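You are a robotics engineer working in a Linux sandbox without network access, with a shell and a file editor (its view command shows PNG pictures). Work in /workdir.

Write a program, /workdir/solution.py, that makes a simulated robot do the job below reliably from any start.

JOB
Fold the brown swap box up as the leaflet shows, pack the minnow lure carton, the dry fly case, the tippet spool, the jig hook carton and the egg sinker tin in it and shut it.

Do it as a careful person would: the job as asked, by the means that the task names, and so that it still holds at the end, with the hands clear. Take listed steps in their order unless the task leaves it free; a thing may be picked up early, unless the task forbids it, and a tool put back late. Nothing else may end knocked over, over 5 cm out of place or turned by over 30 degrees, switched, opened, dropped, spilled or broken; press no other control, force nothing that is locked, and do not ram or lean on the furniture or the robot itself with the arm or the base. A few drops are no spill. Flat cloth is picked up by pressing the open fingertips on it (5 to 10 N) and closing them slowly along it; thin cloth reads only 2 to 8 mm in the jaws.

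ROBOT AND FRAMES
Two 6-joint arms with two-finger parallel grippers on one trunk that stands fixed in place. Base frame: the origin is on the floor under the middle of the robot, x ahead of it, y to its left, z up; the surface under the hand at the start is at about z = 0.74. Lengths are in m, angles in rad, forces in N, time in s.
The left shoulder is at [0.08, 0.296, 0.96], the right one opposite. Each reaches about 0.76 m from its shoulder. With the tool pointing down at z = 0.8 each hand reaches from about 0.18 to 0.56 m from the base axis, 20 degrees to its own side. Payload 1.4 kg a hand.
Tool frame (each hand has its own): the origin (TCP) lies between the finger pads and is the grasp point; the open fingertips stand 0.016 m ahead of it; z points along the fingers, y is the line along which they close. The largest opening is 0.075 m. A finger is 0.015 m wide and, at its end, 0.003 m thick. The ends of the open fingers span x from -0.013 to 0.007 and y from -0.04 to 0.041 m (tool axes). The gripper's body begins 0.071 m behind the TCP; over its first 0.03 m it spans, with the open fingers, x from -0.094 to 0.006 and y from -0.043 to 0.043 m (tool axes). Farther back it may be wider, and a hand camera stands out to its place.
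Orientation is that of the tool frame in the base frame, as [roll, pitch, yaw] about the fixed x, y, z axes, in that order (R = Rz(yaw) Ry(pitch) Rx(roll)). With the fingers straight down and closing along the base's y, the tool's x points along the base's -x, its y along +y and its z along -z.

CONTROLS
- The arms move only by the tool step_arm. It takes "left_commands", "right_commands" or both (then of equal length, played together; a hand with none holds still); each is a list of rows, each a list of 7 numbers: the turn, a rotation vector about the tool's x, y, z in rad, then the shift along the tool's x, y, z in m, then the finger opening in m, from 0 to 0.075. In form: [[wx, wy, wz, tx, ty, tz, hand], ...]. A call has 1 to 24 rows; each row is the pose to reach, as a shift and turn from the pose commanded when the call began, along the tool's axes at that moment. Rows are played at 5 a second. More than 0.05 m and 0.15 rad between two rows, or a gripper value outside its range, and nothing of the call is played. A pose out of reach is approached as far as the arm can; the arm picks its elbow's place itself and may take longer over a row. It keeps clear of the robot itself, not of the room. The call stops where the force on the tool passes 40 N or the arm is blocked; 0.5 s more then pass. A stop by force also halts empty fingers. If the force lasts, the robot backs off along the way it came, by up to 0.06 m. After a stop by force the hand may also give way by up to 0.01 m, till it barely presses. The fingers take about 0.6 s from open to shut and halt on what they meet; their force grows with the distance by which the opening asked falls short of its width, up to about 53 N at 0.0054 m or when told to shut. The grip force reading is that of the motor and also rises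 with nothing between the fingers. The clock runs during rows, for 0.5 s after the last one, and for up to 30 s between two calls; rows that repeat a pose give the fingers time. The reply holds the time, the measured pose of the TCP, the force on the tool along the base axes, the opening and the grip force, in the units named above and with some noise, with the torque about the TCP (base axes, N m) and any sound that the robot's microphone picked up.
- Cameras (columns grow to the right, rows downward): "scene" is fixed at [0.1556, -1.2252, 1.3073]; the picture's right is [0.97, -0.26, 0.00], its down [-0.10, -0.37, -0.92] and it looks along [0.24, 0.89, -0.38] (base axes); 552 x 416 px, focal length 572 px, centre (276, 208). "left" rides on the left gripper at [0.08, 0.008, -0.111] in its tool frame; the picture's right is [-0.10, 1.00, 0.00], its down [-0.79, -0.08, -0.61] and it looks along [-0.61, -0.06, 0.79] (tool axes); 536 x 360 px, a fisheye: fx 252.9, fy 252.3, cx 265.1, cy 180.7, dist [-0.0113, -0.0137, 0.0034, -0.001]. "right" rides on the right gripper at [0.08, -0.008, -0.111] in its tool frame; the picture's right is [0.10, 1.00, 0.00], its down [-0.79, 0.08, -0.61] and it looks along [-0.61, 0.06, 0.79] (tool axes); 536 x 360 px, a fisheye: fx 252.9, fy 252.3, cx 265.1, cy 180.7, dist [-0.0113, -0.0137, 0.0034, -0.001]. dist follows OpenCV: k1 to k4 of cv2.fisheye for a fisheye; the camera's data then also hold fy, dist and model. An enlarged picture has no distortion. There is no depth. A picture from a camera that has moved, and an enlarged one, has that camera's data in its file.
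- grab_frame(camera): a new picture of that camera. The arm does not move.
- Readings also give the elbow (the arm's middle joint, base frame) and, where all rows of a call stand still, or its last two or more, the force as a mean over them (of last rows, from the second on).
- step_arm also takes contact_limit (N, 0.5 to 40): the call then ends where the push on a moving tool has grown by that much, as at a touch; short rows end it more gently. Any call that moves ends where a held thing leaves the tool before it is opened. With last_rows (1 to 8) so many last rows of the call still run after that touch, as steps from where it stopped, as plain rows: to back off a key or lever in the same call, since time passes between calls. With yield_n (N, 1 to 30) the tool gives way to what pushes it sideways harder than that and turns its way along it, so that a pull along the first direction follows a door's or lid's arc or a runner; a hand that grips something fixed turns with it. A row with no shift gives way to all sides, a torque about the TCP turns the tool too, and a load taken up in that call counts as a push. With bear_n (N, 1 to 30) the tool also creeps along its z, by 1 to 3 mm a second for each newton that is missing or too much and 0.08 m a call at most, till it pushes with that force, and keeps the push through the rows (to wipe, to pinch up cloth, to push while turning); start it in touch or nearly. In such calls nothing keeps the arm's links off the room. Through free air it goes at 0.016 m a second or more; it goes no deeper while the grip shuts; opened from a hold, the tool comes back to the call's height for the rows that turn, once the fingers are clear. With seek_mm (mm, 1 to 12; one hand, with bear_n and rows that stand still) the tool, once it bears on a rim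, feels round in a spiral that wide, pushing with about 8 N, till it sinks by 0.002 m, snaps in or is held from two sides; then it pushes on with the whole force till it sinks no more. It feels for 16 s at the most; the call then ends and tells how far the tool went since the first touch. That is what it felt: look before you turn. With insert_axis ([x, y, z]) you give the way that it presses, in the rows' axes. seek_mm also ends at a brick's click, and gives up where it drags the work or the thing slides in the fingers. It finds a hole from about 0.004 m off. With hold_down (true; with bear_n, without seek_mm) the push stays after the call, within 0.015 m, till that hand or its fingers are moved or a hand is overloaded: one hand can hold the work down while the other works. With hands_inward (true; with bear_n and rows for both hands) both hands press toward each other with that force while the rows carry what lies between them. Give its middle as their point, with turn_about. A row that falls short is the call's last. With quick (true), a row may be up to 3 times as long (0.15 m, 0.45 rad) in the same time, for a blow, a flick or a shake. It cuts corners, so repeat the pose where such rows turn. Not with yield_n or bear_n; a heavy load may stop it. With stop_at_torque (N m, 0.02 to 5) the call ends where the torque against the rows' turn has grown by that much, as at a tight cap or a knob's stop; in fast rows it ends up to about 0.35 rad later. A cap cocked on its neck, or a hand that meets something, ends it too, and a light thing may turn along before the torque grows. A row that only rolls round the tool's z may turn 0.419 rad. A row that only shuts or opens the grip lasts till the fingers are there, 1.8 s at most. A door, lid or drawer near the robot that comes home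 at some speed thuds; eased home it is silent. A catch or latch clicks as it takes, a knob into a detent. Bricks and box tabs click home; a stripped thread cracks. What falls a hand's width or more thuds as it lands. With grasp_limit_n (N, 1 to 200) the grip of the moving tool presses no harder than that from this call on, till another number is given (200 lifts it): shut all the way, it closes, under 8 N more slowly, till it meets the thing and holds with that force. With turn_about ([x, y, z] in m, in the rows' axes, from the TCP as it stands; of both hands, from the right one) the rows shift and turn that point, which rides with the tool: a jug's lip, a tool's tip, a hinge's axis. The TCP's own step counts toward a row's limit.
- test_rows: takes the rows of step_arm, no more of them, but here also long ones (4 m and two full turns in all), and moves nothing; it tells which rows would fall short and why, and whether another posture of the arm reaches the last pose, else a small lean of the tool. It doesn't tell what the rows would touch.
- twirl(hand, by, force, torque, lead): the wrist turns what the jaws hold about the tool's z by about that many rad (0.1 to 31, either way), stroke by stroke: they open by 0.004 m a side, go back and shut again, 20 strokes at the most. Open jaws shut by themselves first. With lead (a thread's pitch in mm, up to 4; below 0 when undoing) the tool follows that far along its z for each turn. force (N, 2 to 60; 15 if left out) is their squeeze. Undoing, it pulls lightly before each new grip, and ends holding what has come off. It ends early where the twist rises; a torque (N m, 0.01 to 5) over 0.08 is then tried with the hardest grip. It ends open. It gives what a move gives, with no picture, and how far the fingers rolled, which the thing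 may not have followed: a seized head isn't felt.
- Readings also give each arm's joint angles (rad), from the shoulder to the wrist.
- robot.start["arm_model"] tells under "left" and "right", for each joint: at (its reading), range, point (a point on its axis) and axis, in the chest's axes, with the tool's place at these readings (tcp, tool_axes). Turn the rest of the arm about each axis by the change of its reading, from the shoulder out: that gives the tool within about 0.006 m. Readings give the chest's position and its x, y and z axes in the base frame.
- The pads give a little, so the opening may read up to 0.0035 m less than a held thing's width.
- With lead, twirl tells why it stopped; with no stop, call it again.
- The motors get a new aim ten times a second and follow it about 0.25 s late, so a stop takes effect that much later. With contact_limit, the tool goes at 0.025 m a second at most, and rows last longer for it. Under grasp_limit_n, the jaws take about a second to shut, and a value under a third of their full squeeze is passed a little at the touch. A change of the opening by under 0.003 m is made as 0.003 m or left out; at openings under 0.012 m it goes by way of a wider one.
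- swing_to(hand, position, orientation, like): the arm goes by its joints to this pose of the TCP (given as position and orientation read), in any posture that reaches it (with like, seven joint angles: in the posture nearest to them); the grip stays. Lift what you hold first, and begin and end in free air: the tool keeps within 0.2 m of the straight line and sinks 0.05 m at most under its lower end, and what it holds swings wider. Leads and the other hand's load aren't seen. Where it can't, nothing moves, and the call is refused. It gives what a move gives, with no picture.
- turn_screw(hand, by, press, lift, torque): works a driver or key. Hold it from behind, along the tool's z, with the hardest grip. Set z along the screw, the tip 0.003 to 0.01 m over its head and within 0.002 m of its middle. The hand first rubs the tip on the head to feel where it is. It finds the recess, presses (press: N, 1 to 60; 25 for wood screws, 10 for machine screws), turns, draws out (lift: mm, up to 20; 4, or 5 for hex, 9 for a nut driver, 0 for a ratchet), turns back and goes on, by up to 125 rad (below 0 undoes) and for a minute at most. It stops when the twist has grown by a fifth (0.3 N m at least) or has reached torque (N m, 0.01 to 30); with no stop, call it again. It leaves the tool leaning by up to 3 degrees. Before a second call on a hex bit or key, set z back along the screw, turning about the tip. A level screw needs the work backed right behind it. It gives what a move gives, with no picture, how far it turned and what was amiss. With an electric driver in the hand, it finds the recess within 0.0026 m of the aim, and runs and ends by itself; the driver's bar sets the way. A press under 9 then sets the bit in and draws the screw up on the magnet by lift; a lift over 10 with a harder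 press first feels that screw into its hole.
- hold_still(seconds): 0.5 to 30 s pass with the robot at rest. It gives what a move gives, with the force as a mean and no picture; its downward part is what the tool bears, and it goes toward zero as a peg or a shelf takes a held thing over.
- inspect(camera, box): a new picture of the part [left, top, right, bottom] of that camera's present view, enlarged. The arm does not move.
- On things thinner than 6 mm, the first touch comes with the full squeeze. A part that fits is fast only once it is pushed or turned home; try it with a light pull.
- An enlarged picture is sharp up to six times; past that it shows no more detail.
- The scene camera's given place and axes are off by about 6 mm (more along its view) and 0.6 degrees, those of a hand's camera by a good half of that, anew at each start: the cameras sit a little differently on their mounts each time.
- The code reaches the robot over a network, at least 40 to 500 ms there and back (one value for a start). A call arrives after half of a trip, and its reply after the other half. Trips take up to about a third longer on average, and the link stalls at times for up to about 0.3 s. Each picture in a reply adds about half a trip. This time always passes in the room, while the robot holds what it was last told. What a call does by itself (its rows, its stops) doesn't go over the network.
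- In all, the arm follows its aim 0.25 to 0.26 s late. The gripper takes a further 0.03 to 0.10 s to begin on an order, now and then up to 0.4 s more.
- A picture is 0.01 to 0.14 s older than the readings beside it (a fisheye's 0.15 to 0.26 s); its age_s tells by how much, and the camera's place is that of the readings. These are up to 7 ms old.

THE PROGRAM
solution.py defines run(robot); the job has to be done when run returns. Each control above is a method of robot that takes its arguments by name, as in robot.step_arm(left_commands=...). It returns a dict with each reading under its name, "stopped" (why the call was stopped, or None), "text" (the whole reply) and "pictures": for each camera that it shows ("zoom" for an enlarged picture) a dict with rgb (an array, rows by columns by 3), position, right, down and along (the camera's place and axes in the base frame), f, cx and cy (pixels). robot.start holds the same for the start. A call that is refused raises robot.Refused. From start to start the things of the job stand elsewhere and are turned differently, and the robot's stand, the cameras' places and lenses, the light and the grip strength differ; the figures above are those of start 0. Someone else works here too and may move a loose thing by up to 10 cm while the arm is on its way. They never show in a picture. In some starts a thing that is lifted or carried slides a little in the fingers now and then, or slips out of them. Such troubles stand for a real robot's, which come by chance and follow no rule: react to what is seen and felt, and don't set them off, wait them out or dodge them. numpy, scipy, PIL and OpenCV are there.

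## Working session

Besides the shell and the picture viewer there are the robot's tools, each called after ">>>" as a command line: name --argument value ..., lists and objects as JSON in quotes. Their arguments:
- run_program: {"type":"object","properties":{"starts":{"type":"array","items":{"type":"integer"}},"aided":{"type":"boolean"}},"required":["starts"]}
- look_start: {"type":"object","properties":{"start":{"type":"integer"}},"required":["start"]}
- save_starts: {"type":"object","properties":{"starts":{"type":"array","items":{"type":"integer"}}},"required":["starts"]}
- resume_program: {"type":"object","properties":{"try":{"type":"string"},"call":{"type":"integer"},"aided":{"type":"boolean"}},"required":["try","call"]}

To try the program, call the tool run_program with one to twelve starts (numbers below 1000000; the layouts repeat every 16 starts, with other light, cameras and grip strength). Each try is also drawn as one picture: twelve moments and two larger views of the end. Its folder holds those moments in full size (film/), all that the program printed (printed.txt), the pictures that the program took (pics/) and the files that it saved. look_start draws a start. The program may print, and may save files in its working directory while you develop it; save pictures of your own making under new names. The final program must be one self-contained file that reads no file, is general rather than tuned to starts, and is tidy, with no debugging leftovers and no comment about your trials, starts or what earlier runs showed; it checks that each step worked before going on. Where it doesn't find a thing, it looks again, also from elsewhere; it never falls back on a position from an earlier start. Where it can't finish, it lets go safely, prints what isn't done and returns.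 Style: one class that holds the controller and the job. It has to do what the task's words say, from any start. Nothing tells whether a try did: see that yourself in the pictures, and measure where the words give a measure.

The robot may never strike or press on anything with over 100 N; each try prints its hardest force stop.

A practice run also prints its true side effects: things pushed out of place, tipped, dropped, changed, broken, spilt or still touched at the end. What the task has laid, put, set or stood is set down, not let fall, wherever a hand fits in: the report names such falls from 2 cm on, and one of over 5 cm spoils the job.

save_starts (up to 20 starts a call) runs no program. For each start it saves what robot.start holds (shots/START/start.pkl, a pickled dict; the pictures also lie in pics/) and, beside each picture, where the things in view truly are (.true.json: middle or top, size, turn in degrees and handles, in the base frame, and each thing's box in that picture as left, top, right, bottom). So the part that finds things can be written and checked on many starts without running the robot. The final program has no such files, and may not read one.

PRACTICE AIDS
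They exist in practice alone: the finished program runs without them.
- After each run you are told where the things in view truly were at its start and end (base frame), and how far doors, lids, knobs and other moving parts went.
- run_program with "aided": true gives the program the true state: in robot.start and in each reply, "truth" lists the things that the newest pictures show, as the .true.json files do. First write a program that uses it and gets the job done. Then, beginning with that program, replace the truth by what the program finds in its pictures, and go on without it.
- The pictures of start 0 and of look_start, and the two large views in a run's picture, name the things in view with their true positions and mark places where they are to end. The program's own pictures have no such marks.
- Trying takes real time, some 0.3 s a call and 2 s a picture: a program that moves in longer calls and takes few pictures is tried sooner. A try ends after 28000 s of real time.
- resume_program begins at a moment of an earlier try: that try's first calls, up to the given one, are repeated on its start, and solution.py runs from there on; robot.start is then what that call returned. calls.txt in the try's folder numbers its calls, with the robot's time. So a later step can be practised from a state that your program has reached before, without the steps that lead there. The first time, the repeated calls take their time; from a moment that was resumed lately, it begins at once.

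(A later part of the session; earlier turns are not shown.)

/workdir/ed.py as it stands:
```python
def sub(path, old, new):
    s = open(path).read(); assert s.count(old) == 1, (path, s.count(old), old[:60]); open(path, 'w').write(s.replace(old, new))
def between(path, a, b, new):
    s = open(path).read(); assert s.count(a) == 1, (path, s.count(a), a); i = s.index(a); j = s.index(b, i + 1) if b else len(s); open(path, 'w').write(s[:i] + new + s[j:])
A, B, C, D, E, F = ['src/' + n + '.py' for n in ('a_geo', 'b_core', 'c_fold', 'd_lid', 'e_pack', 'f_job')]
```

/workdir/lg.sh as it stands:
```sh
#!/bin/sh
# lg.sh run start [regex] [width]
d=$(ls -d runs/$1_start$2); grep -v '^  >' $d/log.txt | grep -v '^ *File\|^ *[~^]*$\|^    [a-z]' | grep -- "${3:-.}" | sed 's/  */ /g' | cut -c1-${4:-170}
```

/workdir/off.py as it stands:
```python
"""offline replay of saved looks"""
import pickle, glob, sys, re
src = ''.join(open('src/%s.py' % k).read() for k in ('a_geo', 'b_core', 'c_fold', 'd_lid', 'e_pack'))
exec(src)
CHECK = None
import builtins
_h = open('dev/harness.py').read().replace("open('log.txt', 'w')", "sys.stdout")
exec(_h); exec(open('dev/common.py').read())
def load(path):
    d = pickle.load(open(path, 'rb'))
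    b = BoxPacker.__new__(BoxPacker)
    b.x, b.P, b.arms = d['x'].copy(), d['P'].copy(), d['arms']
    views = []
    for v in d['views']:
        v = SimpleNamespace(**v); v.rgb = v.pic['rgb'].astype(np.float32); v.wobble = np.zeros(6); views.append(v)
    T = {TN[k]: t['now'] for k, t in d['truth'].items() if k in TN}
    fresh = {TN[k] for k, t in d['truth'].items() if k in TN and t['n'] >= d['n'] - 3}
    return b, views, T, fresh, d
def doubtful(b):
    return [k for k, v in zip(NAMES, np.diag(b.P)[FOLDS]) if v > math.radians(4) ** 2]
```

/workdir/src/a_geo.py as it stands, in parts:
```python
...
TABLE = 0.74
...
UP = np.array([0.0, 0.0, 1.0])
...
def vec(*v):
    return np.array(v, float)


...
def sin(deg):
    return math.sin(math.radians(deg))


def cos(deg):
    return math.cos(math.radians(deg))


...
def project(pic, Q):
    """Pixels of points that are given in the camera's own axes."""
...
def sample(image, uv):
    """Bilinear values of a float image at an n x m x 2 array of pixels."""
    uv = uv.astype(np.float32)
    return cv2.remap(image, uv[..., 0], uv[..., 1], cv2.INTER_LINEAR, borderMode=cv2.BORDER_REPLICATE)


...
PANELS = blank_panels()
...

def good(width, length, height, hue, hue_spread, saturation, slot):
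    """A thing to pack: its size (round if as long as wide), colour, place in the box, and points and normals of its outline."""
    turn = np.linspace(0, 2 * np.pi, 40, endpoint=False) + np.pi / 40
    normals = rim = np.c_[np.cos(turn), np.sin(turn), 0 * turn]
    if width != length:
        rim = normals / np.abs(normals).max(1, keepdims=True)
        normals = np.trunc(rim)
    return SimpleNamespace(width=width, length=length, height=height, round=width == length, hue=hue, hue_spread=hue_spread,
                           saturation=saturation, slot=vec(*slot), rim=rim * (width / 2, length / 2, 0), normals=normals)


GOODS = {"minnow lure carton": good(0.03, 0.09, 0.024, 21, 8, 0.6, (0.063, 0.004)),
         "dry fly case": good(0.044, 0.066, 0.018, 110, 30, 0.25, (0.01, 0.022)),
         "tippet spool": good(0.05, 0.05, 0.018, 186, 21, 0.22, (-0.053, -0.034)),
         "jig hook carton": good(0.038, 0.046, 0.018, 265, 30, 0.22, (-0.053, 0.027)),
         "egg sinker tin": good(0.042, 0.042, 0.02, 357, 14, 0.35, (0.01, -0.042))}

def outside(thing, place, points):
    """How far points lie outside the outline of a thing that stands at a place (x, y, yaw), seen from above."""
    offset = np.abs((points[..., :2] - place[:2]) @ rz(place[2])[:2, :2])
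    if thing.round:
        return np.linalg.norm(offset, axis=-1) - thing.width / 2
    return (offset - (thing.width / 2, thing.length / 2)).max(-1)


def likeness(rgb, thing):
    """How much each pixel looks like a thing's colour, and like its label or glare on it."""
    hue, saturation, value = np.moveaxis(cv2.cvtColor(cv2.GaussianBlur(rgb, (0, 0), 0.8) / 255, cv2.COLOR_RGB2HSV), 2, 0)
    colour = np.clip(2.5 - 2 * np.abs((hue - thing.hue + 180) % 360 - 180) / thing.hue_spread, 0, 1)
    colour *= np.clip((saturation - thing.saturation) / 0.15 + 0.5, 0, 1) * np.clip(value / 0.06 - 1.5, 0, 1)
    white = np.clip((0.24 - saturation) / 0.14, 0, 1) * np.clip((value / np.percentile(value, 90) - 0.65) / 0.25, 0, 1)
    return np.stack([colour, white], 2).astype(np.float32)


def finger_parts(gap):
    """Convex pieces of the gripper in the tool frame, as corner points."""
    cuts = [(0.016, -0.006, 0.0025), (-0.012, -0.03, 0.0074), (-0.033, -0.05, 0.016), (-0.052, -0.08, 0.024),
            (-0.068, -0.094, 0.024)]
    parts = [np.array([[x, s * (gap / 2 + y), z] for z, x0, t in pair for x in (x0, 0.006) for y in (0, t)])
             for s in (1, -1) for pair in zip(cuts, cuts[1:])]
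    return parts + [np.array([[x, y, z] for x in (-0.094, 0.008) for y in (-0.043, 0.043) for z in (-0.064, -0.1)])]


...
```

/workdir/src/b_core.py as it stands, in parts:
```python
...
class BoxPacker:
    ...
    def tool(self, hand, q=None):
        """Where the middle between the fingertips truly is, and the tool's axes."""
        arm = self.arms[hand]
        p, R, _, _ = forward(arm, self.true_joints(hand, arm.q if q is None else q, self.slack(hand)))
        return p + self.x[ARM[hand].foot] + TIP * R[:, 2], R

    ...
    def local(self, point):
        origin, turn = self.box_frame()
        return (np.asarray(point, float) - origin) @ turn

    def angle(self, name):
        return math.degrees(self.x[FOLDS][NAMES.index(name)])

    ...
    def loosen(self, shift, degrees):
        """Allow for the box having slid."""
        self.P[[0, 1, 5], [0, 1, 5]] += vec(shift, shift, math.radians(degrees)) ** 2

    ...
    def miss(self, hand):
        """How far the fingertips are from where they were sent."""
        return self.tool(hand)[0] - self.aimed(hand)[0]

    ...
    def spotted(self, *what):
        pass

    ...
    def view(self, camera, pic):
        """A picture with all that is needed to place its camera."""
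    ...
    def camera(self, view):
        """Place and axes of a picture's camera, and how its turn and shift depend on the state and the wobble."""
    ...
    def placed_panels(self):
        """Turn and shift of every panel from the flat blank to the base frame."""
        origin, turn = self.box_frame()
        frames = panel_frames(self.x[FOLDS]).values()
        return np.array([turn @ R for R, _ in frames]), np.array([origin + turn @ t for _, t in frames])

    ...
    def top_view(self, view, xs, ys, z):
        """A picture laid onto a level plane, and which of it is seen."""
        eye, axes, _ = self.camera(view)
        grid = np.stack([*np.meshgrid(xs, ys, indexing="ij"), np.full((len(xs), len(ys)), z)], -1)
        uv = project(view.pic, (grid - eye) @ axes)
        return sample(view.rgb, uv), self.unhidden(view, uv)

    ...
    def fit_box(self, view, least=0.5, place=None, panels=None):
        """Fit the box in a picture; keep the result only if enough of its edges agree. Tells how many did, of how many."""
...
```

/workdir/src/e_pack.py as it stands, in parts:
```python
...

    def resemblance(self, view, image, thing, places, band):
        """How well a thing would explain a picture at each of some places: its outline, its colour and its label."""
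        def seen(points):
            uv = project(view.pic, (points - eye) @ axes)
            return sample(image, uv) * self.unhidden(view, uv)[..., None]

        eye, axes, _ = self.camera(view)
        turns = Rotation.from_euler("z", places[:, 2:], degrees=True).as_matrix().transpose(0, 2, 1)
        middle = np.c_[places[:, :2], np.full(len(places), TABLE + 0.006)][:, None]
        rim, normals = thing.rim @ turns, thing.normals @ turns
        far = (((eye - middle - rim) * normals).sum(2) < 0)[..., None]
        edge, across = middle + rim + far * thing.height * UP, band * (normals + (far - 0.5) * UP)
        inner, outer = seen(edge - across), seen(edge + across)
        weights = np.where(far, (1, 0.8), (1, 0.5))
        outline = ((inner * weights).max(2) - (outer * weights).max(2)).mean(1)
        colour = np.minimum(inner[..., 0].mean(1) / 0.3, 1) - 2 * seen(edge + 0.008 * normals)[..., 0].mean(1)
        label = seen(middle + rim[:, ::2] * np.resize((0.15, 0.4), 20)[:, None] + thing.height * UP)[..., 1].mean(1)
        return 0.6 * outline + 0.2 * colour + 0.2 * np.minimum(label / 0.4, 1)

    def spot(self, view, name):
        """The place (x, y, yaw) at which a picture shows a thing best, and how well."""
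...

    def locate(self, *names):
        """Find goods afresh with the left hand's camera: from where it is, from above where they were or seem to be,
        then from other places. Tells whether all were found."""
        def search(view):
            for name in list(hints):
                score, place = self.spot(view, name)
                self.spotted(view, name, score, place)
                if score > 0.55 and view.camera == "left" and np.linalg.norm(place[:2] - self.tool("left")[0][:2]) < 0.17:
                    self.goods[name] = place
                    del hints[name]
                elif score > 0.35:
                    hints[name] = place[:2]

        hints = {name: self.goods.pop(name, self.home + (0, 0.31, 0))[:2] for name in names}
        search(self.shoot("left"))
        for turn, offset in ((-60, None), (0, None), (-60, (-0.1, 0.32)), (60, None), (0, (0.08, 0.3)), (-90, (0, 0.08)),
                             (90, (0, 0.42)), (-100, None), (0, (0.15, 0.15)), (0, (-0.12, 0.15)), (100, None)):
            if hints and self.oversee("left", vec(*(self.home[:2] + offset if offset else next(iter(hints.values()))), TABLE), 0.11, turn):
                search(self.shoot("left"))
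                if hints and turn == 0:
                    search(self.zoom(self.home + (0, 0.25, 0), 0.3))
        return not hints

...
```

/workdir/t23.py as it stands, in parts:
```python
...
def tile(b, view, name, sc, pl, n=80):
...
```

View /workdir/runs/056_start12/film.png

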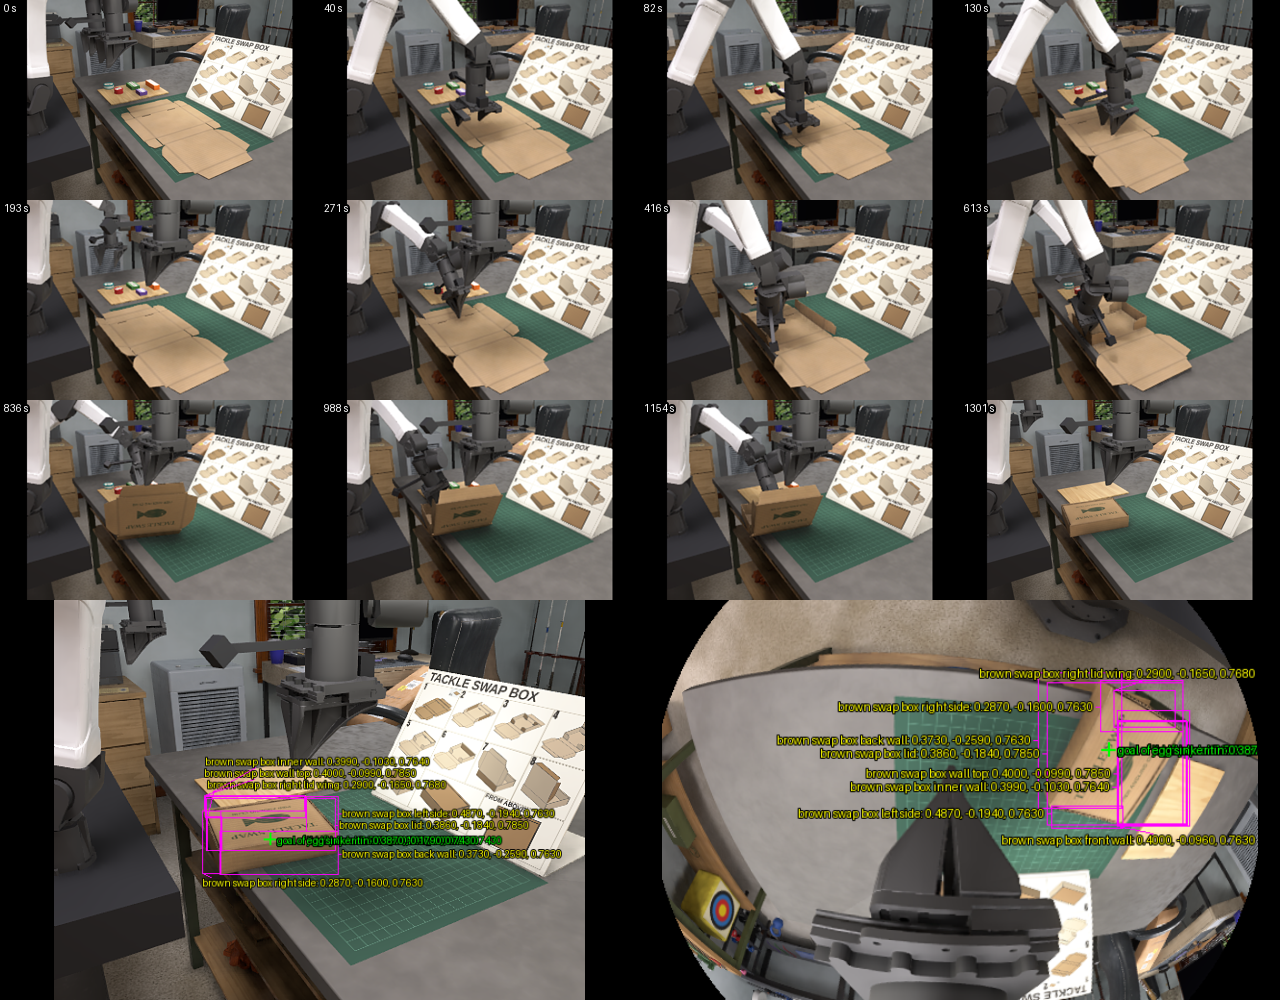

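```bash
cd /workdir && cat t23.py; grep -n "def spotted" -A16 dev/common.py; ls runs/05[3-6]*/g_*.pkl | wc -l; du -sh runs; df -h . | tail -1
```

```text
from off import *
import json
from multiprocessing import Pool
def tile(b, view, name, sc, pl, n=80):
    if pl is None: return np.zeros((n, n, 3), np.uint8)
    t = GOODS[name]; eye, ax, _ = b.camera(view)
    uv = np.concatenate([project(view.pic, (t.rim @ rz(pl[2]).T + (*pl[:2], TABLE + .006 + h) - eye) @ ax) for h in (0, t.height)])
    c = (uv.max(0) + uv.min(0)) / 2; k = n / (np.ptp(uv, axis=0).max() * 1.4)
    im = cv2.warpAffine(view.pic['rgb'][:, :, ::-1], np.array([[k, 0, n / 2 - k * c[0]], [0, k, n / 2 - k * c[1]]]), (n, n))
    cv2.polylines(im, [cv2.convexHull(((uv - c) * k + n / 2).round().astype(np.int32))], True, (255, 0, 0), 1)
    cv2.putText(im, '%.0f' % (sc * 100), (1, 11), 0, .4, (0, 0, 255) if sc < .5 else (0, 0, 0), 1)
    return im
def one(s):
    st = pickle.load(open('shots/%d/start.pkl' % s, 'rb'))
    b = BoxPacker(SimpleNamespace(start=st)); T = {}
    for cam in ('scene', 'left', 'right'): T.update({t['name']: t for t in json.load(open('shots/%d/pics/000_%s.true.json' % (s, cam)))['things']})
    b.home = vec(*T['brown swap box']['centre']); row = []; txt = ''
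    for cam in ('scene', 'left'):
        v = b.view(cam, st['pictures'][cam])
        for name in GOODS:
            sc, pl = b.spot(v, name); row.append(tile(b, v, name, sc, pl))
            if pl is not None and name in T and sc > .3 and np.linalg.norm(pl[:2] - T[name]['centre'][:2]) > .05: txt += '%d %s %s %.2f; ' % (s, cam, name[:6], sc)
    return np.hstack(row), txt
if __name__ == '__main__':
    cv2.setNumThreads(1)
    with Pool(2) as p: tiles, txt = zip(*p.map(one, range(16)))
    print(''.join(txt)); cv2.imwrite('v/a.jpg', np.hstack([np.vstack(tiles[:8]), np.vstack(tiles[8:])]))
553
5.9G	runs
/dev/vda        252G  7.4G   74G  10% /
```

```bash
cd /workdir && grep -n "spotted" -B14 -A3 dev/common.py | cut -c1-260 | head -40; python3 - <<'E'
import pickle,glob
f=sorted(glob.glob('/workdir/runs/056_start10/g_*.pkl'))[40]; d=pickle.load(open(f,'rb')); print(f,d.keys())
E
```

```text
7-    if tag in SNAPS: s.snap(tag, s.local(s.tool(hand)[0]), .15)
8-Dev.probe = _probe
9-def _trace(s, h, force):
10-    a = s.arms[h]
11-    log('  >', s.robot.n, (s.local(s.finger(h, -1)) * 1e3).round(), 'miss', (s.miss(h) * 1e3).round(), 'ff', force.round(1), 'gap', a.gap, s.robot.last[h + '_grip_force'])
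12-Dev.trace = _trace
13-Dev.remark = lambda s, *a: None if a[0] == 'fit' and a[2] > 0 else log('  remark', *a)
14-STEPS = ['find', 'fold_sides', 'fold_ears', 'fold_front', 'fold_back', 'fold_wings', 'pack', 'shut']
15-def steps(b, last='shut', skip=()):
16-    for k in STEPS[getattr(b, 'done', 0):STEPS.index(last) + 1]:
17-        log('=====', k)
18-        if k not in skip and b.persist(getattr(b, k)): return log('GAVE UP')
19-        b.done = STEPS.index(k) + 1; b.mark(k)
20-
21:def _spotted(s, view, name, score, place):
22-    if not hasattr(view, 'saved'):
23-        view.saved = True
24-        pickle.dump(dict(views=[{k: v for k, v in view.__dict__.items() if k not in ('rgb', 'edges')}], x=s.x, P=s.P, truth=s.robot.truth, n=s.robot.n, arms=s.arms, home=s.home), open('g_%04d.pkl' % s.robot.n, 'wb'))
25-    t = s.robot.truth.get(name)
26-    err = '' if place is None or not t else '%s %.0f' % (((place[:2] - t['centre'][:2]) * 1e3).round(), 0 if GOODS[name].round else (place[2] - t['yaw']) % 180 - 90)
27-    log('  spot', s.robot.n, view.camera[0], name[:6], '%.2f' % score, err, '' if place is None or not s.calibrated else (s.local(vec(*place[:2], 0))[:2] * 1e3).round())
28:Dev.spotted = _spotted
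/workdir/runs/056_start10/g_0958.pkl dict_keys(['views', 'x', 'P', 'truth', 'n', 'arms', 'home'])
```

```bash
cd /workdir && cat > t28.py <<'E'
"""goods detector on saved views"""
from off import *
from t23 import tile
from multiprocessing import Pool
NM=[n for n in GOODS if len(sys.argv)<2 or n[0] in sys.argv[1]]
def one(f):
    b,views,T,fresh,d=load(f); v=views[0]; b.home=d['home']; b.goods={}
    if v.camera!='left': return []
    tr=d['truth']; bx=tr['brown swap box']; off=b.x[:2]-bx['centre'][:2]
    if np.linalg.norm(off)>.02: off*=0
    out=[]
    for n in NM:
        t=tr.get(n); sc,pl=b.spot(v,n); tool=b.tool('left')[0][:2]
        tp=vec(*t['centre'][:2])+off; vis=t['n']==d['n'] and np.linalg.norm(tp-tool)<.1
        inbox=np.abs(b.local(vec(*tp,0))[:2]).max()<.1
        if pl is None: out.append((f,n,0,9,9,vis,inbox,False,None)); continue
        e=np.linalg.norm(pl[:2]-tp); ey=0 if GOODS[n].round else abs((pl[2]-t['yaw'])%180-90)
        near=np.linalg.norm(pl[:2]-tool)<.17
        out.append((f,n,sc,e,ey,vis,inbox,near,tile(b,v,n,sc,pl,130)))
    return out
if __name__=='__main__':
    cv2.setNumThreads(1)
    fs=sorted(glob.glob('runs/0[5-9]*/g_*.pkl')); fs=[f for i,f in enumerate(fs) if '056_start10' not in f or i%3==0]
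    with Pool(2) as p: R=sum(p.map(one,fs,8),[])
    tiles=[]
    for n in NM:
        for ib in (0,1):
            r=[x for x in R if x[1]==n and x[6]==ib]; ok=lambda x:x[3]<.011 and x[4]<11
            acc=[x for x in r if x[2]>.55 and x[7]]; bad=[x for x in acc if not ok(x)]; miss=[x for x in r if x[5] and x[2]<=.55]
            g=[x for x in acc if ok(x)]
            print(n[:6],'box' if ib else 'out','acc',len(acc),'bad',len(bad),'missed %d/%d'%(len(miss),sum(x[5] for x in r)),'score',np.percentile([x[2] for x in g],[5,50]).round(2),'err',(np.percentile([x[3] for x in g],[50,95])*1e3).round(1),np.percentile([x[4] for x in g],[50,95]).round(),'| bad',' '.join('%.0f:%.0f/%.0f'%(x[2]*100,x[3]*1e3,x[4]) for x in sorted(bad,key=lambda x:-x[2])[:9]))
            tiles+=[x[8] for x in bad[::max(1,len(bad)//10)][:10]+[m for m in miss if m[8] is not None][::max(1,len(miss)//4)][:4]]
    pickle.dump([x[:8] for x in R],open('/tmp/t28.pkl','wb'))
    tiles=tiles[:60]
    while len(tiles)%12: tiles.append(np.zeros((130,130,3),np.uint8))
    if tiles: cv2.imwrite('v/a.jpg',np.vstack([np.hstack(tiles[i:i+12]) for i in range(0,len(tiles),12)]))
E
time OMP_NUM_THREADS=1 OPENBLAS_NUM_THREADS=1 python3 t28.py
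```

```text
minnow out acc 101 bad 19 missed 5/79 score [0.59 0.7 ] err [4.8 8.6] [1. 8.] | bad 85:13/0 79:16/2 77:15/0 69:37/2 67:16/3 66:21/3 63:20/2 60:29/0 60:12/7
minnow box acc 107 bad 54 missed 28/84 score [0.56 0.66] err [4.1 8.7] [2. 9.] | bad 83:12/2 77:17/1 76:17/1 75:15/2 74:19/2 73:14/0 73:19/4 72:17/0 71:21/4
dry fl out acc 143 bad 3 missed 1/111 score [0.69 0.83] err [3.9 8.4] [1. 4.] | bad 90:12/2 68:8/12 63:13/5
dry fl box acc 106 bad 20 missed 28/127 score [0.59 0.7 ] err [3.  9.3] [1. 4.] | bad 74:19/1 73:12/4 71:12/0 70:12/1 70:16/1 70:12/1 69:18/0 69:15/87 65:23/3
tippet out acc 108 bad 10 missed 6/82 score [0.62 0.77] err [5.  9.3] [0. 0.] | bad 92:12/0 73:12/0 69:14/0 68:14/0 67:17/0 67:12/0 66:15/0 63:13/0 62:11/0
tippet box acc 84 bad 30 missed 9/80 score [0.67 0.72] err [2.9 8.8] [0. 0.] | bad 74:13/0 74:13/0 73:25/0 73:22/0 71:12/0 70:20/0 69:14/0 69:18/0 69:14/0
jig ho out acc 160 bad 41 missed 32/139 score [0.62 0.77] err [ 4.5 10.2] [1. 8.] | bad 91:11/2 89:14/1 73:12/88 73:12/88 71:14/6 71:6/63 71:11/1 70:11/2 70:6/90
jig ho box acc 79 bad 21 missed 4/71 score [0.66 0.73] err [ 2.7 10. ] [1. 5.] | bad 83:13/2 70:7/88 70:7/88 70:9/89 70:9/89 68:5/88 67:7/89 67:9/90 67:11/87
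egg si out acc 146 bad 7 missed 11/78 score [0.61 0.82] err [3.8 9.2] [0. 0.] | bad 96:13/0 95:12/0 95:12/0 95:13/0 87:13/0 77:17/0 76:13/0
egg si box acc 67 bad 10 missed 2/60 score [0.66 0.8 ] err [3.  8.2] [0. 0.] | bad 95:24/0 89:23/0 85:12/0 83:11/0 82:13/0 82:14/0 81:13/0 74:14/0 73:13/0
real	1m26.479s
user	2m16.715s
sys	0m33.002s
```

View /workdir/v/a.jpg

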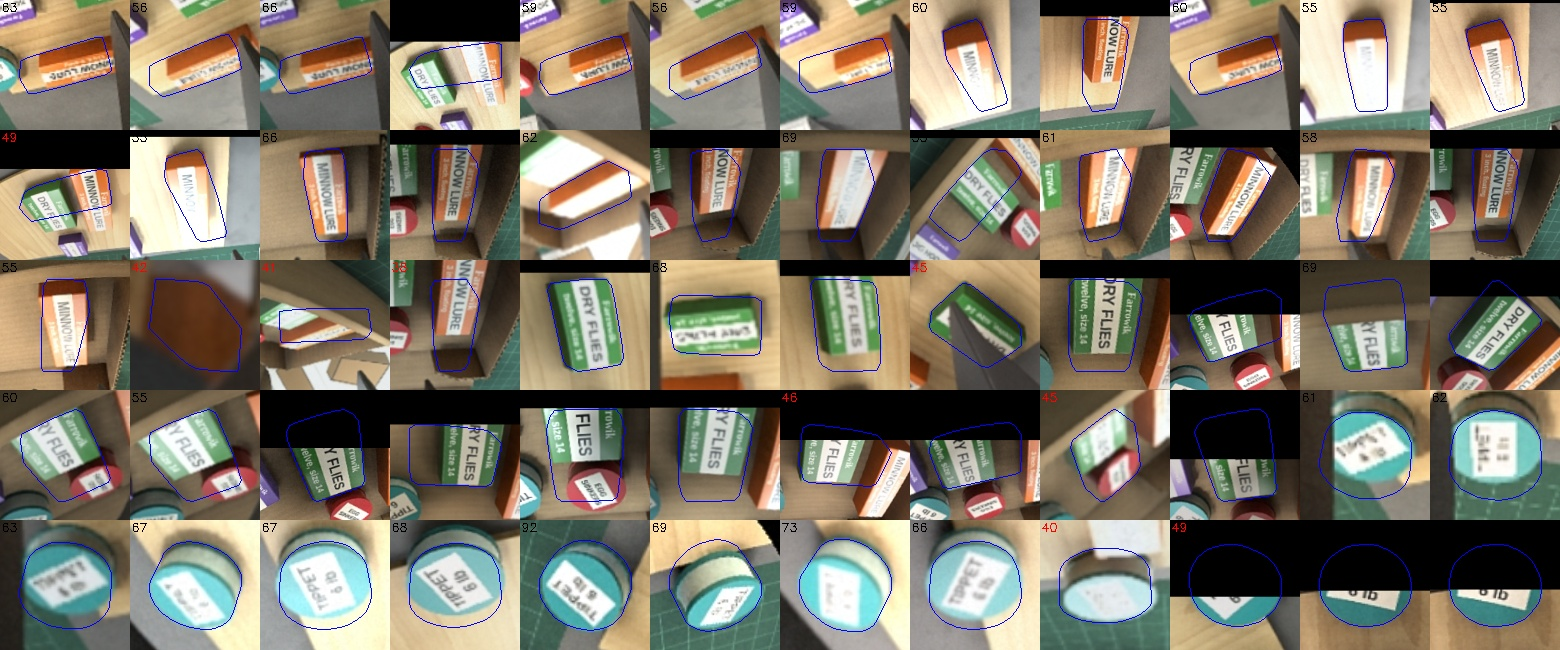

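```bash
cd /workdir && cat > /tmp/e.py <<'E'
from ed import *
between(A, "def good(", "def outside(", '''def good(width, length, height, hue, hue_spread, saturation, slot, pale_side=False):
    """A thing to pack: its size (round if as long as wide), colour and place in the box; points and normals of its outline,
    and points on its label and to either side of that."""
    turn = np.linspace(0, 2 * np.pi, 40, endpoint=False) + np.pi / 40
    normals = rim = np.c_[np.cos(turn), np.sin(turn), 0 * turn]
    label = np.r_[0.25 * rim[::4], 0.85 * rim[::4], 0.85 * rim[2::4]]
    if width != length:
        rim = normals / np.abs(normals).max(1, keepdims=True)
        normals = np.trunc(rim)
        label = np.array([(x, y, 0) for x in (0, -0.75, 0.75) for y in np.linspace(-0.8, 0.8, 10)])
    half = vec(width / 2, length / 2, 0)
    return SimpleNamespace(width=width, length=length, height=height, round=width == length, hue=hue, hue_spread=hue_spread,
                           saturation=saturation, pale_side=pale_side, slot=vec(*slot), rim=rim * half, normals=normals,
                           label=label * half + height * UP)


GOODS = {"minnow lure carton": good(0.03, 0.09, 0.024, 21, 8, 0.6, (0.063, 0.004)),
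         "dry fly case": good(0.044, 0.066, 0.018, 110, 30, 0.25, (0.01, 0.022)),
         "tippet spool": good(0.05, 0.05, 0.018, 186, 21, 0.22, (-0.053, -0.034), pale_side=True),
         "jig hook carton": good(0.038, 0.046, 0.018, 265, 30, 0.22, (-0.053, 0.027)),
         "egg sinker tin": good(0.042, 0.042, 0.02, 357, 14, 0.35, (0.01, -0.042))}


''')
sub(A, '''"""How much each pixel looks like a thing's colour, and like its label or glare on it."""''', '''"""How much each pixel looks like a thing's colour, and like its label or glare on it; and its saturation."""''')
sub(A, "np.stack([colour, white], 2)", "np.stack([colour, white, saturation], 2)")
between(E, "    def resemblance(", "    def locate(", '''    def beside_box(self, view):
        """Which pixels of a picture neither the fingers nor the box's walls and lid take up."""
        hidden, (eye, axes, _) = view.hidden.copy(), self.camera(view)
        for panel, R, t in list(zip(PANELS.values(), *self.placed_panels()))[1:]:
            outline = np.linspace(panel.outline, np.roll(panel.outline, -1, 0), 8, axis=1).reshape(-1, 2) @ R.T[:2] + t
            outline[:, 2] = np.maximum(outline[:, 2], TABLE + 0.015)
            cv2.fillPoly(hidden, [project(view.pic, (outline - eye) @ axes).astype(np.int32)], 1)
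        return hidden == 0

    def resemblance(self, view, image, thing, places, band):
        """How well a thing would explain a picture at each of some places, by its outline, its colour and its label;
        and how much of its top would be in sight."""
        def seen(points):
            return sample(image, project(view.pic, (points - eye) @ axes))

        def mean(values, *samples):
            shown = np.min(samples, 0)[..., 3]
            return (values * shown).sum(1) / (0.2 + 0.8 * shown).sum(1)

        eye, axes, _ = self.camera(view)
        turns = Rotation.from_euler("z", places[:, 2:], degrees=True).as_matrix().transpose(0, 2, 1)
        middle = np.c_[places[:, :2], np.full(len(places), TABLE + 0.006)][:, None]
        rim, normals = thing.rim @ turns, thing.normals @ turns
        far = (((eye - middle - rim) * normals).sum(2) < 0)[..., None]
        top = far | thing.pale_side
        edge, across = middle + rim + top * thing.height * UP, band * (normals + (far - 0.5) * UP)
        inner, outer, beyond = seen(edge - across), seen(edge + across), seen(edge + 0.008 * normals)
        weights = np.where(far, (1, 0.8, 0, 0), np.where(top, (1, 0, 0, 0), (1, 0.5, 0, 0)))
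        outline = mean((inner * weights).max(2) - (outer * weights).max(2), inner, outer)
        colour = np.minimum(mean(inner[..., 0], inner) / 0.3, 1) - 2 * mean(beyond[..., 0] * (far == top)[..., 0], beyond)
        on, *beside = np.split(seen(middle + thing.label @ turns), 3, axis=1)
        border = np.minimum(*beside)
        label = mean(np.clip(2 * (border - on)[..., 2] / (border[..., 2] + 0.1), 0, 1), on, border)
        return 0.55 * outline + 0.2 * colour + 0.25 * label * np.clip(2 * colour, 0, 1), border[..., 3].mean(1)

    def spot(self, view, name):
        """How well a picture shows a thing, how much of it, and at which place (x, y, yaw)."""
        def best(place, shift, turn, band):
            shifts, turns = np.linspace(-shift, shift, 13), [0] if thing.round else np.linspace(-turn, turn, 13)
            places = place + np.stack(np.meshgrid(shifts, shifts, turns), -1).reshape(-1, 3)
            scores, shares = self.resemblance(view, image, thing, places, band)
            return scores.max(), shares[scores.argmax()], places[scores.argmax()]

        def refined(place):
            for stage in ((0.015 + thing.length / 3, 90, 0.004), (0.012, 15, 0.0025)):
                place = best(place, *stage)[2]
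            return best(place, 0.004, 6, 0.0018)

        thing, (x0, y0, _) = GOODS[name], self.home
        xs, ys = np.arange(x0 - 0.21, x0 + 0.27, 0.004), np.arange(y0 - 0.2, y0 + 0.56, 0.004)
        image = np.dstack([likeness(view.rgb, thing), self.beside_box(view)])
        top, seen = self.top_view(view, xs, ys, TABLE + 0.018)
        colour = likeness(top, thing)[..., 0] * seen
        blobs = cv2.GaussianBlur(colour, (0, 0), 4) - 1.5 * cv2.GaussianBlur(colour, (0, 0), 12)
        peaks = sorted(map(tuple, np.argwhere(blobs == ndimage.maximum_filter(blobs, 9))), key=lambda cell: -blobs[cell])
        found = [refined(vec(xs[i], ys[j], 0)) for i, j in peaks[:3] if blobs[i, j] > 0.02]
        return max(found, key=lambda one: one[0], default=(0, 0, None))

''')
sub(E, '''                score, place = self.spot(view, name)
                self.spotted(view, name, score, place)
                if score > 0.55 and view''', '''                score, share, place = self.spot(view, name)
                self.spotted(view, name, score * np.sign(share - 0.85), place)
                if score > 0.55 and share > 0.85 and view''')
sub('t28.py', "sc,pl=b.spot(v,n);", "sc,sh,pl=b.spot(v,n);")
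sub('t28.py', "near=np.linalg.norm(pl[:2]-tool)<.17", "near=np.linalg.norm(pl[:2]-tool)<.17 and sh>.85; vis=vis and b.resemblance(v,np.dstack([likeness(v.rgb,GOODS[n]),b.beside_box(v)]),GOODS[n],vec(*tp,t['yaw']-90)[None],.002)[1][0]>.95")
E
PYTHONPATH=. python3 /tmp/e.py; time OMP_NUM_THREADS=1 OPENBLAS_NUM_THREADS=1 python3 t28.py
```

```text
minnow out acc 78 bad 4 missed 12/75 score [0.58 0.74] err [4.7 8.1] [1. 4.] | bad 86:13/0 84:16/2 79:15/1 57:15/1
minnow box acc 70 bad 24 missed 18/48 score [0.65 0.74] err [2.8 9.4] [1. 2.] | bad 86:18/0 81:18/0 80:18/0 79:18/0 79:12/0 79:13/0 78:25/1 78:16/0 71:19/0
dry fl out acc 127 bad 3 missed 4/105 score [0.64 0.82] err [4.  8.6] [1. 3.] | bad 92:12/2 64:12/2 62:12/4
dry fl box acc 66 bad 8 missed 3/55 score [0.61 0.78] err [3.6 8.5] [1. 4.] | bad 84:19/1 79:11/0 78:13/5 73:19/4 68:12/2 67:11/6 65:18/4 64:9/11
tippet out acc 82 bad 3 missed 2/61 score [0.66 0.92] err [5.1 8.8] [0. 0.] | bad 93:12/0 67:13/0 66:12/0
tippet box acc 77 bad 2 missed 0/65 score [0.91 0.97] err [2.5 8. ] [0. 0.] | bad 99:12/0 98:19/0
jig ho out acc 116 bad 5 missed 40/117 score [0.59 0.74] err [ 4.2 10.2] [1. 6.] | bad 92:11/0 89:14/0 68:12/0 64:5/13 60:11/7
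jig ho box acc 60 bad 2 missed 1/40 score [0.65 0.79] err [3.3 9.3] [2. 5.] | bad 94:11/4 74:16/8
egg si out acc 118 bad 6 missed 8/68 score [0.66 0.88] err [3.5 8. ] [0. 0.] | bad 96:13/0 96:11/0 96:13/0 96:12/0 95:13/0 79:17/0
egg si box acc 59 bad 8 missed 0/51 score [0.68 0.81] err [3.6 8. ] [0. 0.] | bad 84:14/0 83:13/0 80:12/0 79:11/0 78:11/0 75:13/0 72:13/0 71:15/0
real	2m22.877s
user	3m38.812s
sys	1m1.900s
```

View /workdir/v/a.jpg

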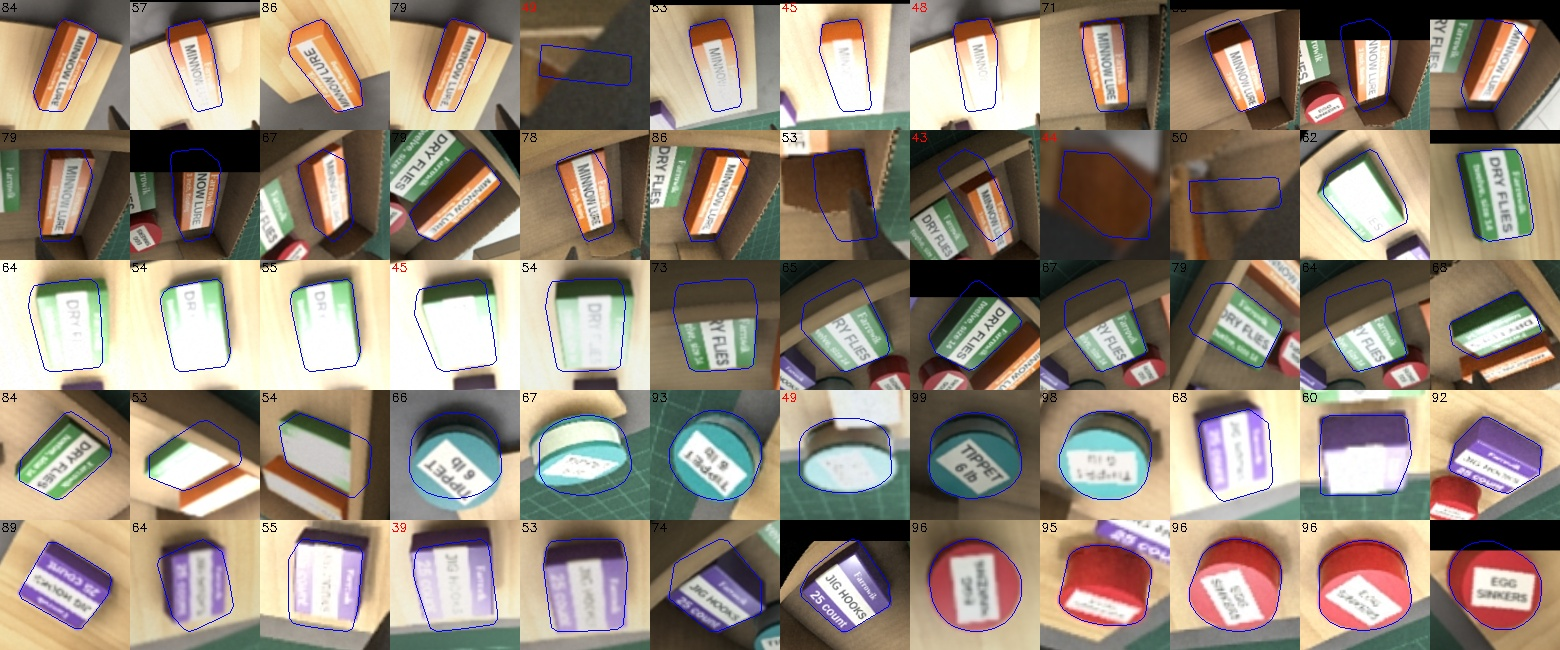

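```bash
cd /workdir && cat > /tmp/e.py <<'E'
from ed import *
between(E, "        label = mean(np.clip(2 *", "    def spot(", '''        label = mean(np.clip(2 * (border - on)[..., 2] / (border[..., 2] + 0.1), 0, 1), on, border)
        label += 1.5 * np.minimum(mean(on[..., 1], on) / 0.25, 1)
        return 0.5 * outline + 0.2 * colour + 0.12 * label * np.clip(2 * colour, 0, 1), border[..., 3].mean(1)

''')
sub('t28.py', "'| bad',", "'false',[round(100*x[2]) for x in sorted(r,key=lambda x:-x[2]) if .035<x[3]<9][:4],'miss',[round(100*x[2]) for x in sorted(miss,key=lambda x:-x[2])][::3],'| bad',")
E
PYTHONPATH=. python3 /tmp/e.py; OMP_NUM_THREADS=1 OPENBLAS_NUM_THREADS=1 python3 t28.py | cut -c1-190; sh lg.sh 056 10 . 190 | sed -n '/= pack/,$p' | grep "laid\|look\|grasp" | cut -c1-110 | head -40
```

```text
minnow out acc 88 bad 6 missed 1/75 score [0.61 0.75] err [4.6 8.3] [2. 4.] false [61, 60, 59, 59] miss [53] | bad 87:13/0 82:16/1 81:15/1 65:15/1 62:15/2 58:18/6
minnow box acc 80 bad 35 missed 13/48 score [0.58 0.76] err [3.1 9.2] [1. 2.] false [73, 72, 70, 69] miss [53, 49, 48, 43, 0] | bad 88:18/0 83:18/0 82:18/0 81:25/0 81:12/0 81:18/0 81:15/2 81
dry fl out acc 131 bad 1 missed 0/105 score [0.69 0.84] err [4.2 8.5] [1. 4.] false [31, 31, 30, 30] miss [] | bad 93:12/2
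dry fl box acc 68 bad 7 missed 1/55 score [0.66 0.8 ] err [3.4 8.7] [1. 4.] false [48, 33, 30, 26] miss [0] | bad 86:19/1 82:11/0 80:12/4 77:19/4 73:12/2 72:11/6 69:18/4
tippet out acc 81 bad 3 missed 2/61 score [0.73 0.93] err [5.  8.8] [0. 0.] false [45, 43, 43, 42] miss [54] | bad 93:12/0 71:12/0 70:13/0
tippet box acc 76 bad 2 missed 0/65 score [0.93 0.98] err [2.5 8. ] [0. 0.] false [39, 38, 12, 11] miss [] | bad 99:12/0 98:19/0
jig ho out acc 138 bad 18 missed 26/117 score [0.62 0.76] err [ 4.5 10.3] [2. 6.] false [] miss [52, 49, 46, 0, 0, 0, 0, 0, 0] | bad 93:11/0 90:14/0 75:13/2 72:12/0 70:12/1 66:9/11 64:9/88 6
jig ho box acc 59 bad 1 missed 1/40 score [0.72 0.82] err [3.  9.3] [2. 4.] false [] miss [0] | bad 94:11/4
egg si out acc 118 bad 6 missed 8/68 score [0.7 0.9] err [3.6 8. ] [0. 0.] false [16, 6] miss [0, 0, 0] | bad 97:13/0 96:13/0 96:11/0 96:12/0 95:13/0 81:17/0
egg si box acc 58 bad 8 missed 0/51 score [0.71 0.83] err [3.6 7.9] [0. 0.] false [49] miss [] | bad 85:14/0 84:13/0 83:12/0 81:11/0 80:11/0 78:13/0 75:13/0 74:15/0
 look 0663 0.87 lead 2 d 4 1 0 at 404 -185 -10 back 34/37 lid 24/? flap 59/66
 look 0667 0.89 lead 2 d -0 -1 -0 at 404 -186 -10 back 34/37 lid 23/? flap 58/66
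# 684 grasp left t 1242.4 tip [ 6.3 310. 12.3] miss [-2. 0.5 -0.2] [0.1 0.6 0.3] F [-0.6 -1.1 0.3] gap 0.0293 
 look 0688 0.92 304/332 d -0 2 0 at 403 -184 -10 flap 57/66
# 695 laid left t 1257.8 tip [65.8 3.3 11.9] miss [ 2.6 -1. 9.7] [-0.7 -0.6 0.3] F [-0.1 0. 3.4] gap 0.0295 gr
# 714 grasp left t 1280.9 tip [-76.6 333.5 11.9] miss [ 0.3 -0.9 -0.5] [-0.1 0.1 0.3] F [-0.6 0.2 1.1] gap 0.0
 look 0718 0.90 301/333 d -1 0 0 at 403 -183 -10 flap 57/66
# 725 laid left t 1296.2 tip [11.9 19.1 9.4] miss [ 1.2 -3. 7.2] [-0.8 -0.6 -0.2] F [-2.6 2.2 3.3] gap 0.044 g
# 745 grasp left t 1320.5 tip [ 24.4 215.9 14.4] miss [ 1.4 -4.4 1.2] [-0.7 -0.5 -0. ] F [-0.7 0.3 0.2] gap 0.
 look 0749 0.95 310/327 d 0 0 -0 at 403 -183 -10 flap 57/66
# 755 laid left t 1335.2 tip [-53. -41.4 9. ] miss [-0.3 -1.2 6.7] [-0.4 -0.6 -0.2] F [-0.7 2. 3.7] gap 0.0491
# 774 grasp left t 1356.3 tip [-66.7 243. 11.3] miss [-0.7 1.9 -0.6] [0.3 0.2 0.3] F [0. 0.6 0.3] gap 0.0392 g
 look 0777 0.93 303/326 d -1 0 -0 at 402 -183 -10 flap 57/66
# 780 laid left t 1366.1 tip [-57.5 26.1 6.7] miss [-1.8 -0.5 4.5] [-0.1 0. 0. ] F [1.4 0. 3.2] gap 0.0383 gri
# 795 grasp left t 1385.3 tip [-176.8 291.5 12.3] miss [ 0.3 -0.1 -1.2] [0.2 0.1 0.4] F [-2.7 1. 1. ] gap 0.04
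 look 0799 0.92 303/328 d 0 0 0 at 402 -183 -10 flap 56/66
# 805 laid left t 1400.2 tip [ 9.5 -45.1 12.4] miss [-1.2 -2.9 10.2] [-0.4 -0.5 -0.5] F [-0.7 1.9 4. ] gap 0.0
# 843 grasp left t 1447.5 tip [58.6 -3.8 19.6] miss [-0.8 -0.5 -0.5] [ 0.2 -0.3 -0.1] F [-3.4 4.2 2.1] gap 0.0
 look 0846 0.93 306/328 d -0 0 0 at 402 -182 -10 flap 56/66
# 853 laid left t 1457.8 tip [73.7 -8.6 19.5] miss [ 3.9 -4.2 17.3] [-1.3 -1.4 -0.2] F [1.1 0.7 5.1] gap 0.032
# 880 grasp left t 1486.1 tip [-47.2 -44.9 22. ] miss [-1. -7.8 5.1] [-0.9 -0.8 -0.3] F [-1.2 2.2 -0.2] gap 0.
 look 0883 0.91 275/302 d 1 2 -1 at 403 -181 -11 flap 56/66
# 890 laid left t 1496.8 tip [-52.8 -46.2 16.4] miss [ 1.9 -6.5 14.2] [-1.5 -0.9 -0.4] F [ 1.1 -0.1 6. ] gap 0
# 911 grasp left t 1524.4 tip [-56. 28.3 7.9] miss [ 1.2 -2.3 -0.3] [-0.3 -0.2 -0. ] F [ 2. -2.1 0.5] gap 0.03
 look 0914 0.90 277/307 d -5 4 1 at 398 -177 -10 flap 56/66
# 918 laid left t 1532.2 tip [-62.8 37.5 7.2] miss [-0.7 1.8 5. ] [ 0.3 0.3 -0.1] F [-4.6 5.6 5.9] gap 0.0374 
# 935 grasp left t 1555.1 tip [ -1.8 -59.4 12. ] miss [0.9 0.3 0.3] [ 0. -0. 0.1] F [ 2.3 -2.3 -0.5] gap 0.041
 look 0938 0.91 276/304 d 4 2 -1 at 402 -175 -11 flap 56/66
# 945 laid left t 1565.8 tip [ 11.6 -45. 11.8] miss [ 1.5 -0.1 9.5] [-0.4 -0.1 0.2] F [ 1.1 -0.9 2.6] gap 0.04
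# 983 grasp left t 1616.9 tip [ 69.6 -14.5 21.3] miss [ 0.5 -3.4 3.4] [-0.7 -0.2 0. ] F [-0.5 0.9 1.1] gap 0.0
 look 0986 0.92 278/303 d 0 -1 -0 at 402 -176 -11 flap 56/66
# 993 laid left t 1627.5 tip [67.4 -0. 19.3] miss [ 3.4 -4.7 17.1] [-1.1 -0.9 0.1] F [-5.5 5.6 5.9] gap 0.0321
# 1029 grasp left t 1678.3 tip [-62.8 -51.7 19.9] miss [ 0.6 -0.1 -1. ] [-0. -0.2 -0. ] F [ 7.7 -10.1 -2.6] ga
# 1051 grasp left t 1701.8 tip [-78.7 40.6 8.8] miss [-4.5 3.6 -0.7] [ 1.1 0.2 -0.6] F [ 0.7 -1.4 -0.3] gap 0.
 look 1054 0.90 247/274 d -14 6 -1 at 388 -171 -12 flap 56/66
# 1058 laid left t 1709.8 tip [-63.1 26.3 7.6] miss [-1.4 -0.3 5.4] [ 0.1 0.1 -0.3] F [-1.9 0.3 3.7] gap 0.037
# 1080 grasp left t 1738.9 tip [-67. -57.1 24.5] miss [-0.5 -0.8 0.2] [-0.1 -0.1 -0.4] F [ 3.9 -7.9 -2.7] gap 
# 1149 grasp left t 1854.0 tip [73.9 14.6 19.3] miss [0.5 1.1 3. ] [ 0.1 -0.1 0.1] F [ 1.6 -1.4 -1.1] gap 0.03
 look 1152 0.90 248/276 d 6 -6 -1 at 394 -176 -13 flap 55/66
# 1159 laid left t 1864.3 tip [67.8 2. 16.5] miss [ 4.2 -3. 14.3] [-0.8 -1.1 -0.2] F [-4.6 3.8 5.5] gap 0.0326
```

```bash
cd /workdir && cat > /tmp/e.py <<'E'
from ed import *
between(A, "def likeness(", "def finger_parts(", '''def likeness(rgb, thing):
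    """How much each pixel looks like a thing's colour, and like its label or glare on it; and its saturation,
    which counts below zero for another hue."""
    hue, saturation, value = np.moveaxis(cv2.cvtColor(cv2.GaussianBlur(rgb, (0, 0), 0.8) / 255, cv2.COLOR_RGB2HSV), 2, 0)
    astray = np.abs((hue - thing.hue + 180) % 360 - 180) / thing.hue_spread
    colour = np.clip(2.5 - 2 * astray, 0, 1) * np.clip((saturation - thing.saturation) / 0.15 + 0.5, 0, 1) * np.clip(value / 0.06 - 1.5, 0, 1)
    white = np.clip((0.24 - saturation) / 0.14, 0, 1) * np.clip((value / np.percentile(value, 90) - 0.65) / 0.25, 0, 1)
    return np.stack([colour, white, saturation * np.clip(4 - 3 * astray, -1, 1)], 2).astype(np.float32)


''')
sub(E, "np.clip(2 * (border - on)[..., 2] / (border[..., 2] + 0.1), 0, 1)", "np.clip(2 * (border[..., 2] - np.abs(on[..., 2])) / (np.abs(border[..., 2]) + 0.15), -1, 1)")
sub('t28.py', "if pl is None: out.append((f,n,0,9,9,vis,inbox,False,None)); continue", """vis=vis and b.resemblance(v,np.dstack([likeness(v.rgb,GOODS[n]),b.beside_box(v)]),GOODS[n],vec(*tp,t['yaw']-90)[None],.002)[1][0]>.95
        if pl is None: out.append((f,n,0,9,9,vis,inbox,False,tile(b,v,n,0,vec(*tp,t['yaw']-90),130))); continue""")
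sub('t28.py', "sh>.85; vis=vis and b.resemblance(v,np.dstack([likeness(v.rgb,GOODS[n]),b.beside_box(v)]),GOODS[n],vec(*tp,t['yaw']-90)[None],.002)[1][0]>.95", "sh>.85")
sub('t28.py', "    tr=d['truth'];", "    if b.angle('front')>80: b.loosen(.002,1); b.fit_box(v,.6)\n    tr=d['truth'];")
sub('t28.py', "bad[::max(1,len(bad)//10)][:10]+[m for m in miss if m[8] is not None][::max(1,len(miss)//4)][:4]", "[x for x in bad if x[3]>.018 or x[4]>12][:6]+miss[::max(1,len(miss)//6)][:6]")
E
PYTHONPATH=. python3 /tmp/e.py; OMP_NUM_THREADS=1 OPENBLAS_NUM_THREADS=1 python3 t28.py | cut -c1-190
```

```text
minnow out acc 62 bad 2 missed 24/75 score [0.55 0.71] err [ 4.1 10.3] [1. 5.] false [68, 67, 63, 63] miss [54, 54, 53, 52, 50, 49, 49, 44] | bad 77:12/0 76:13/0
minnow box acc 58 bad 7 missed 21/46 score [0.57 0.72] err [3.1 8.3] [1. 2.] false [71, 67, 67, 66] miss [55, 53, 52, 50, 47, 45, 34] | bad 80:13/0 79:18/1 71:12/1 69:31/5 68:28/4 62:26/2 56
dry fl out acc 130 bad 4 missed 1/103 score [0.66 0.84] err [4.5 9.1] [1. 4.] false [32, 30, 29, 27] miss [0] | bad 93:12/0 89:12/2 83:11/0 81:14/1
dry fl box acc 58 bad 2 missed 5/53 score [0.67 0.8 ] err [3.9 6.6] [1. 4.] false [41, 38, 32, 26] miss [54, 0] | bad 80:12/2 67:19/2
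tippet out acc 80 bad 1 missed 2/61 score [0.66 0.93] err [4.4 8. ] [0. 0.] false [42, 41, 40, 39] miss [52] | bad 83:11/0
tippet box acc 79 bad 3 missed 0/65 score [0.93 0.98] err [3.1 7.7] [0. 0.] false [36, 30, 14, 13] miss [] | bad 99:13/0 94:11/0 92:12/0
jig ho out acc 130 bad 8 missed 22/109 score [0.6  0.76] err [4.8 9.4] [1. 6.] false [] miss [52, 47, 45, 40, 36, 0, 0, 0] | bad 71:11/3 71:12/0 64:7/12 57:17/0 57:9/71 57:12/80 56:15/2 55:1
jig ho box acc 55 bad 1 missed 1/47 score [0.7  0.82] err [3.3 6.4] [2. 5.] false [] miss [0] | bad 78:15/6
egg si out acc 117 bad 1 missed 0/60 score [0.71 0.9 ] err [4.2 8.5] [0. 0.] false [10, 2] miss [] | bad 80:17/0
egg si box acc 62 bad 3 missed 0/49 score [0.71 0.83] err [2.4 8.6] [0. 0.] false [] miss [] | bad 85:14/0 84:12/0 77:11/0
```

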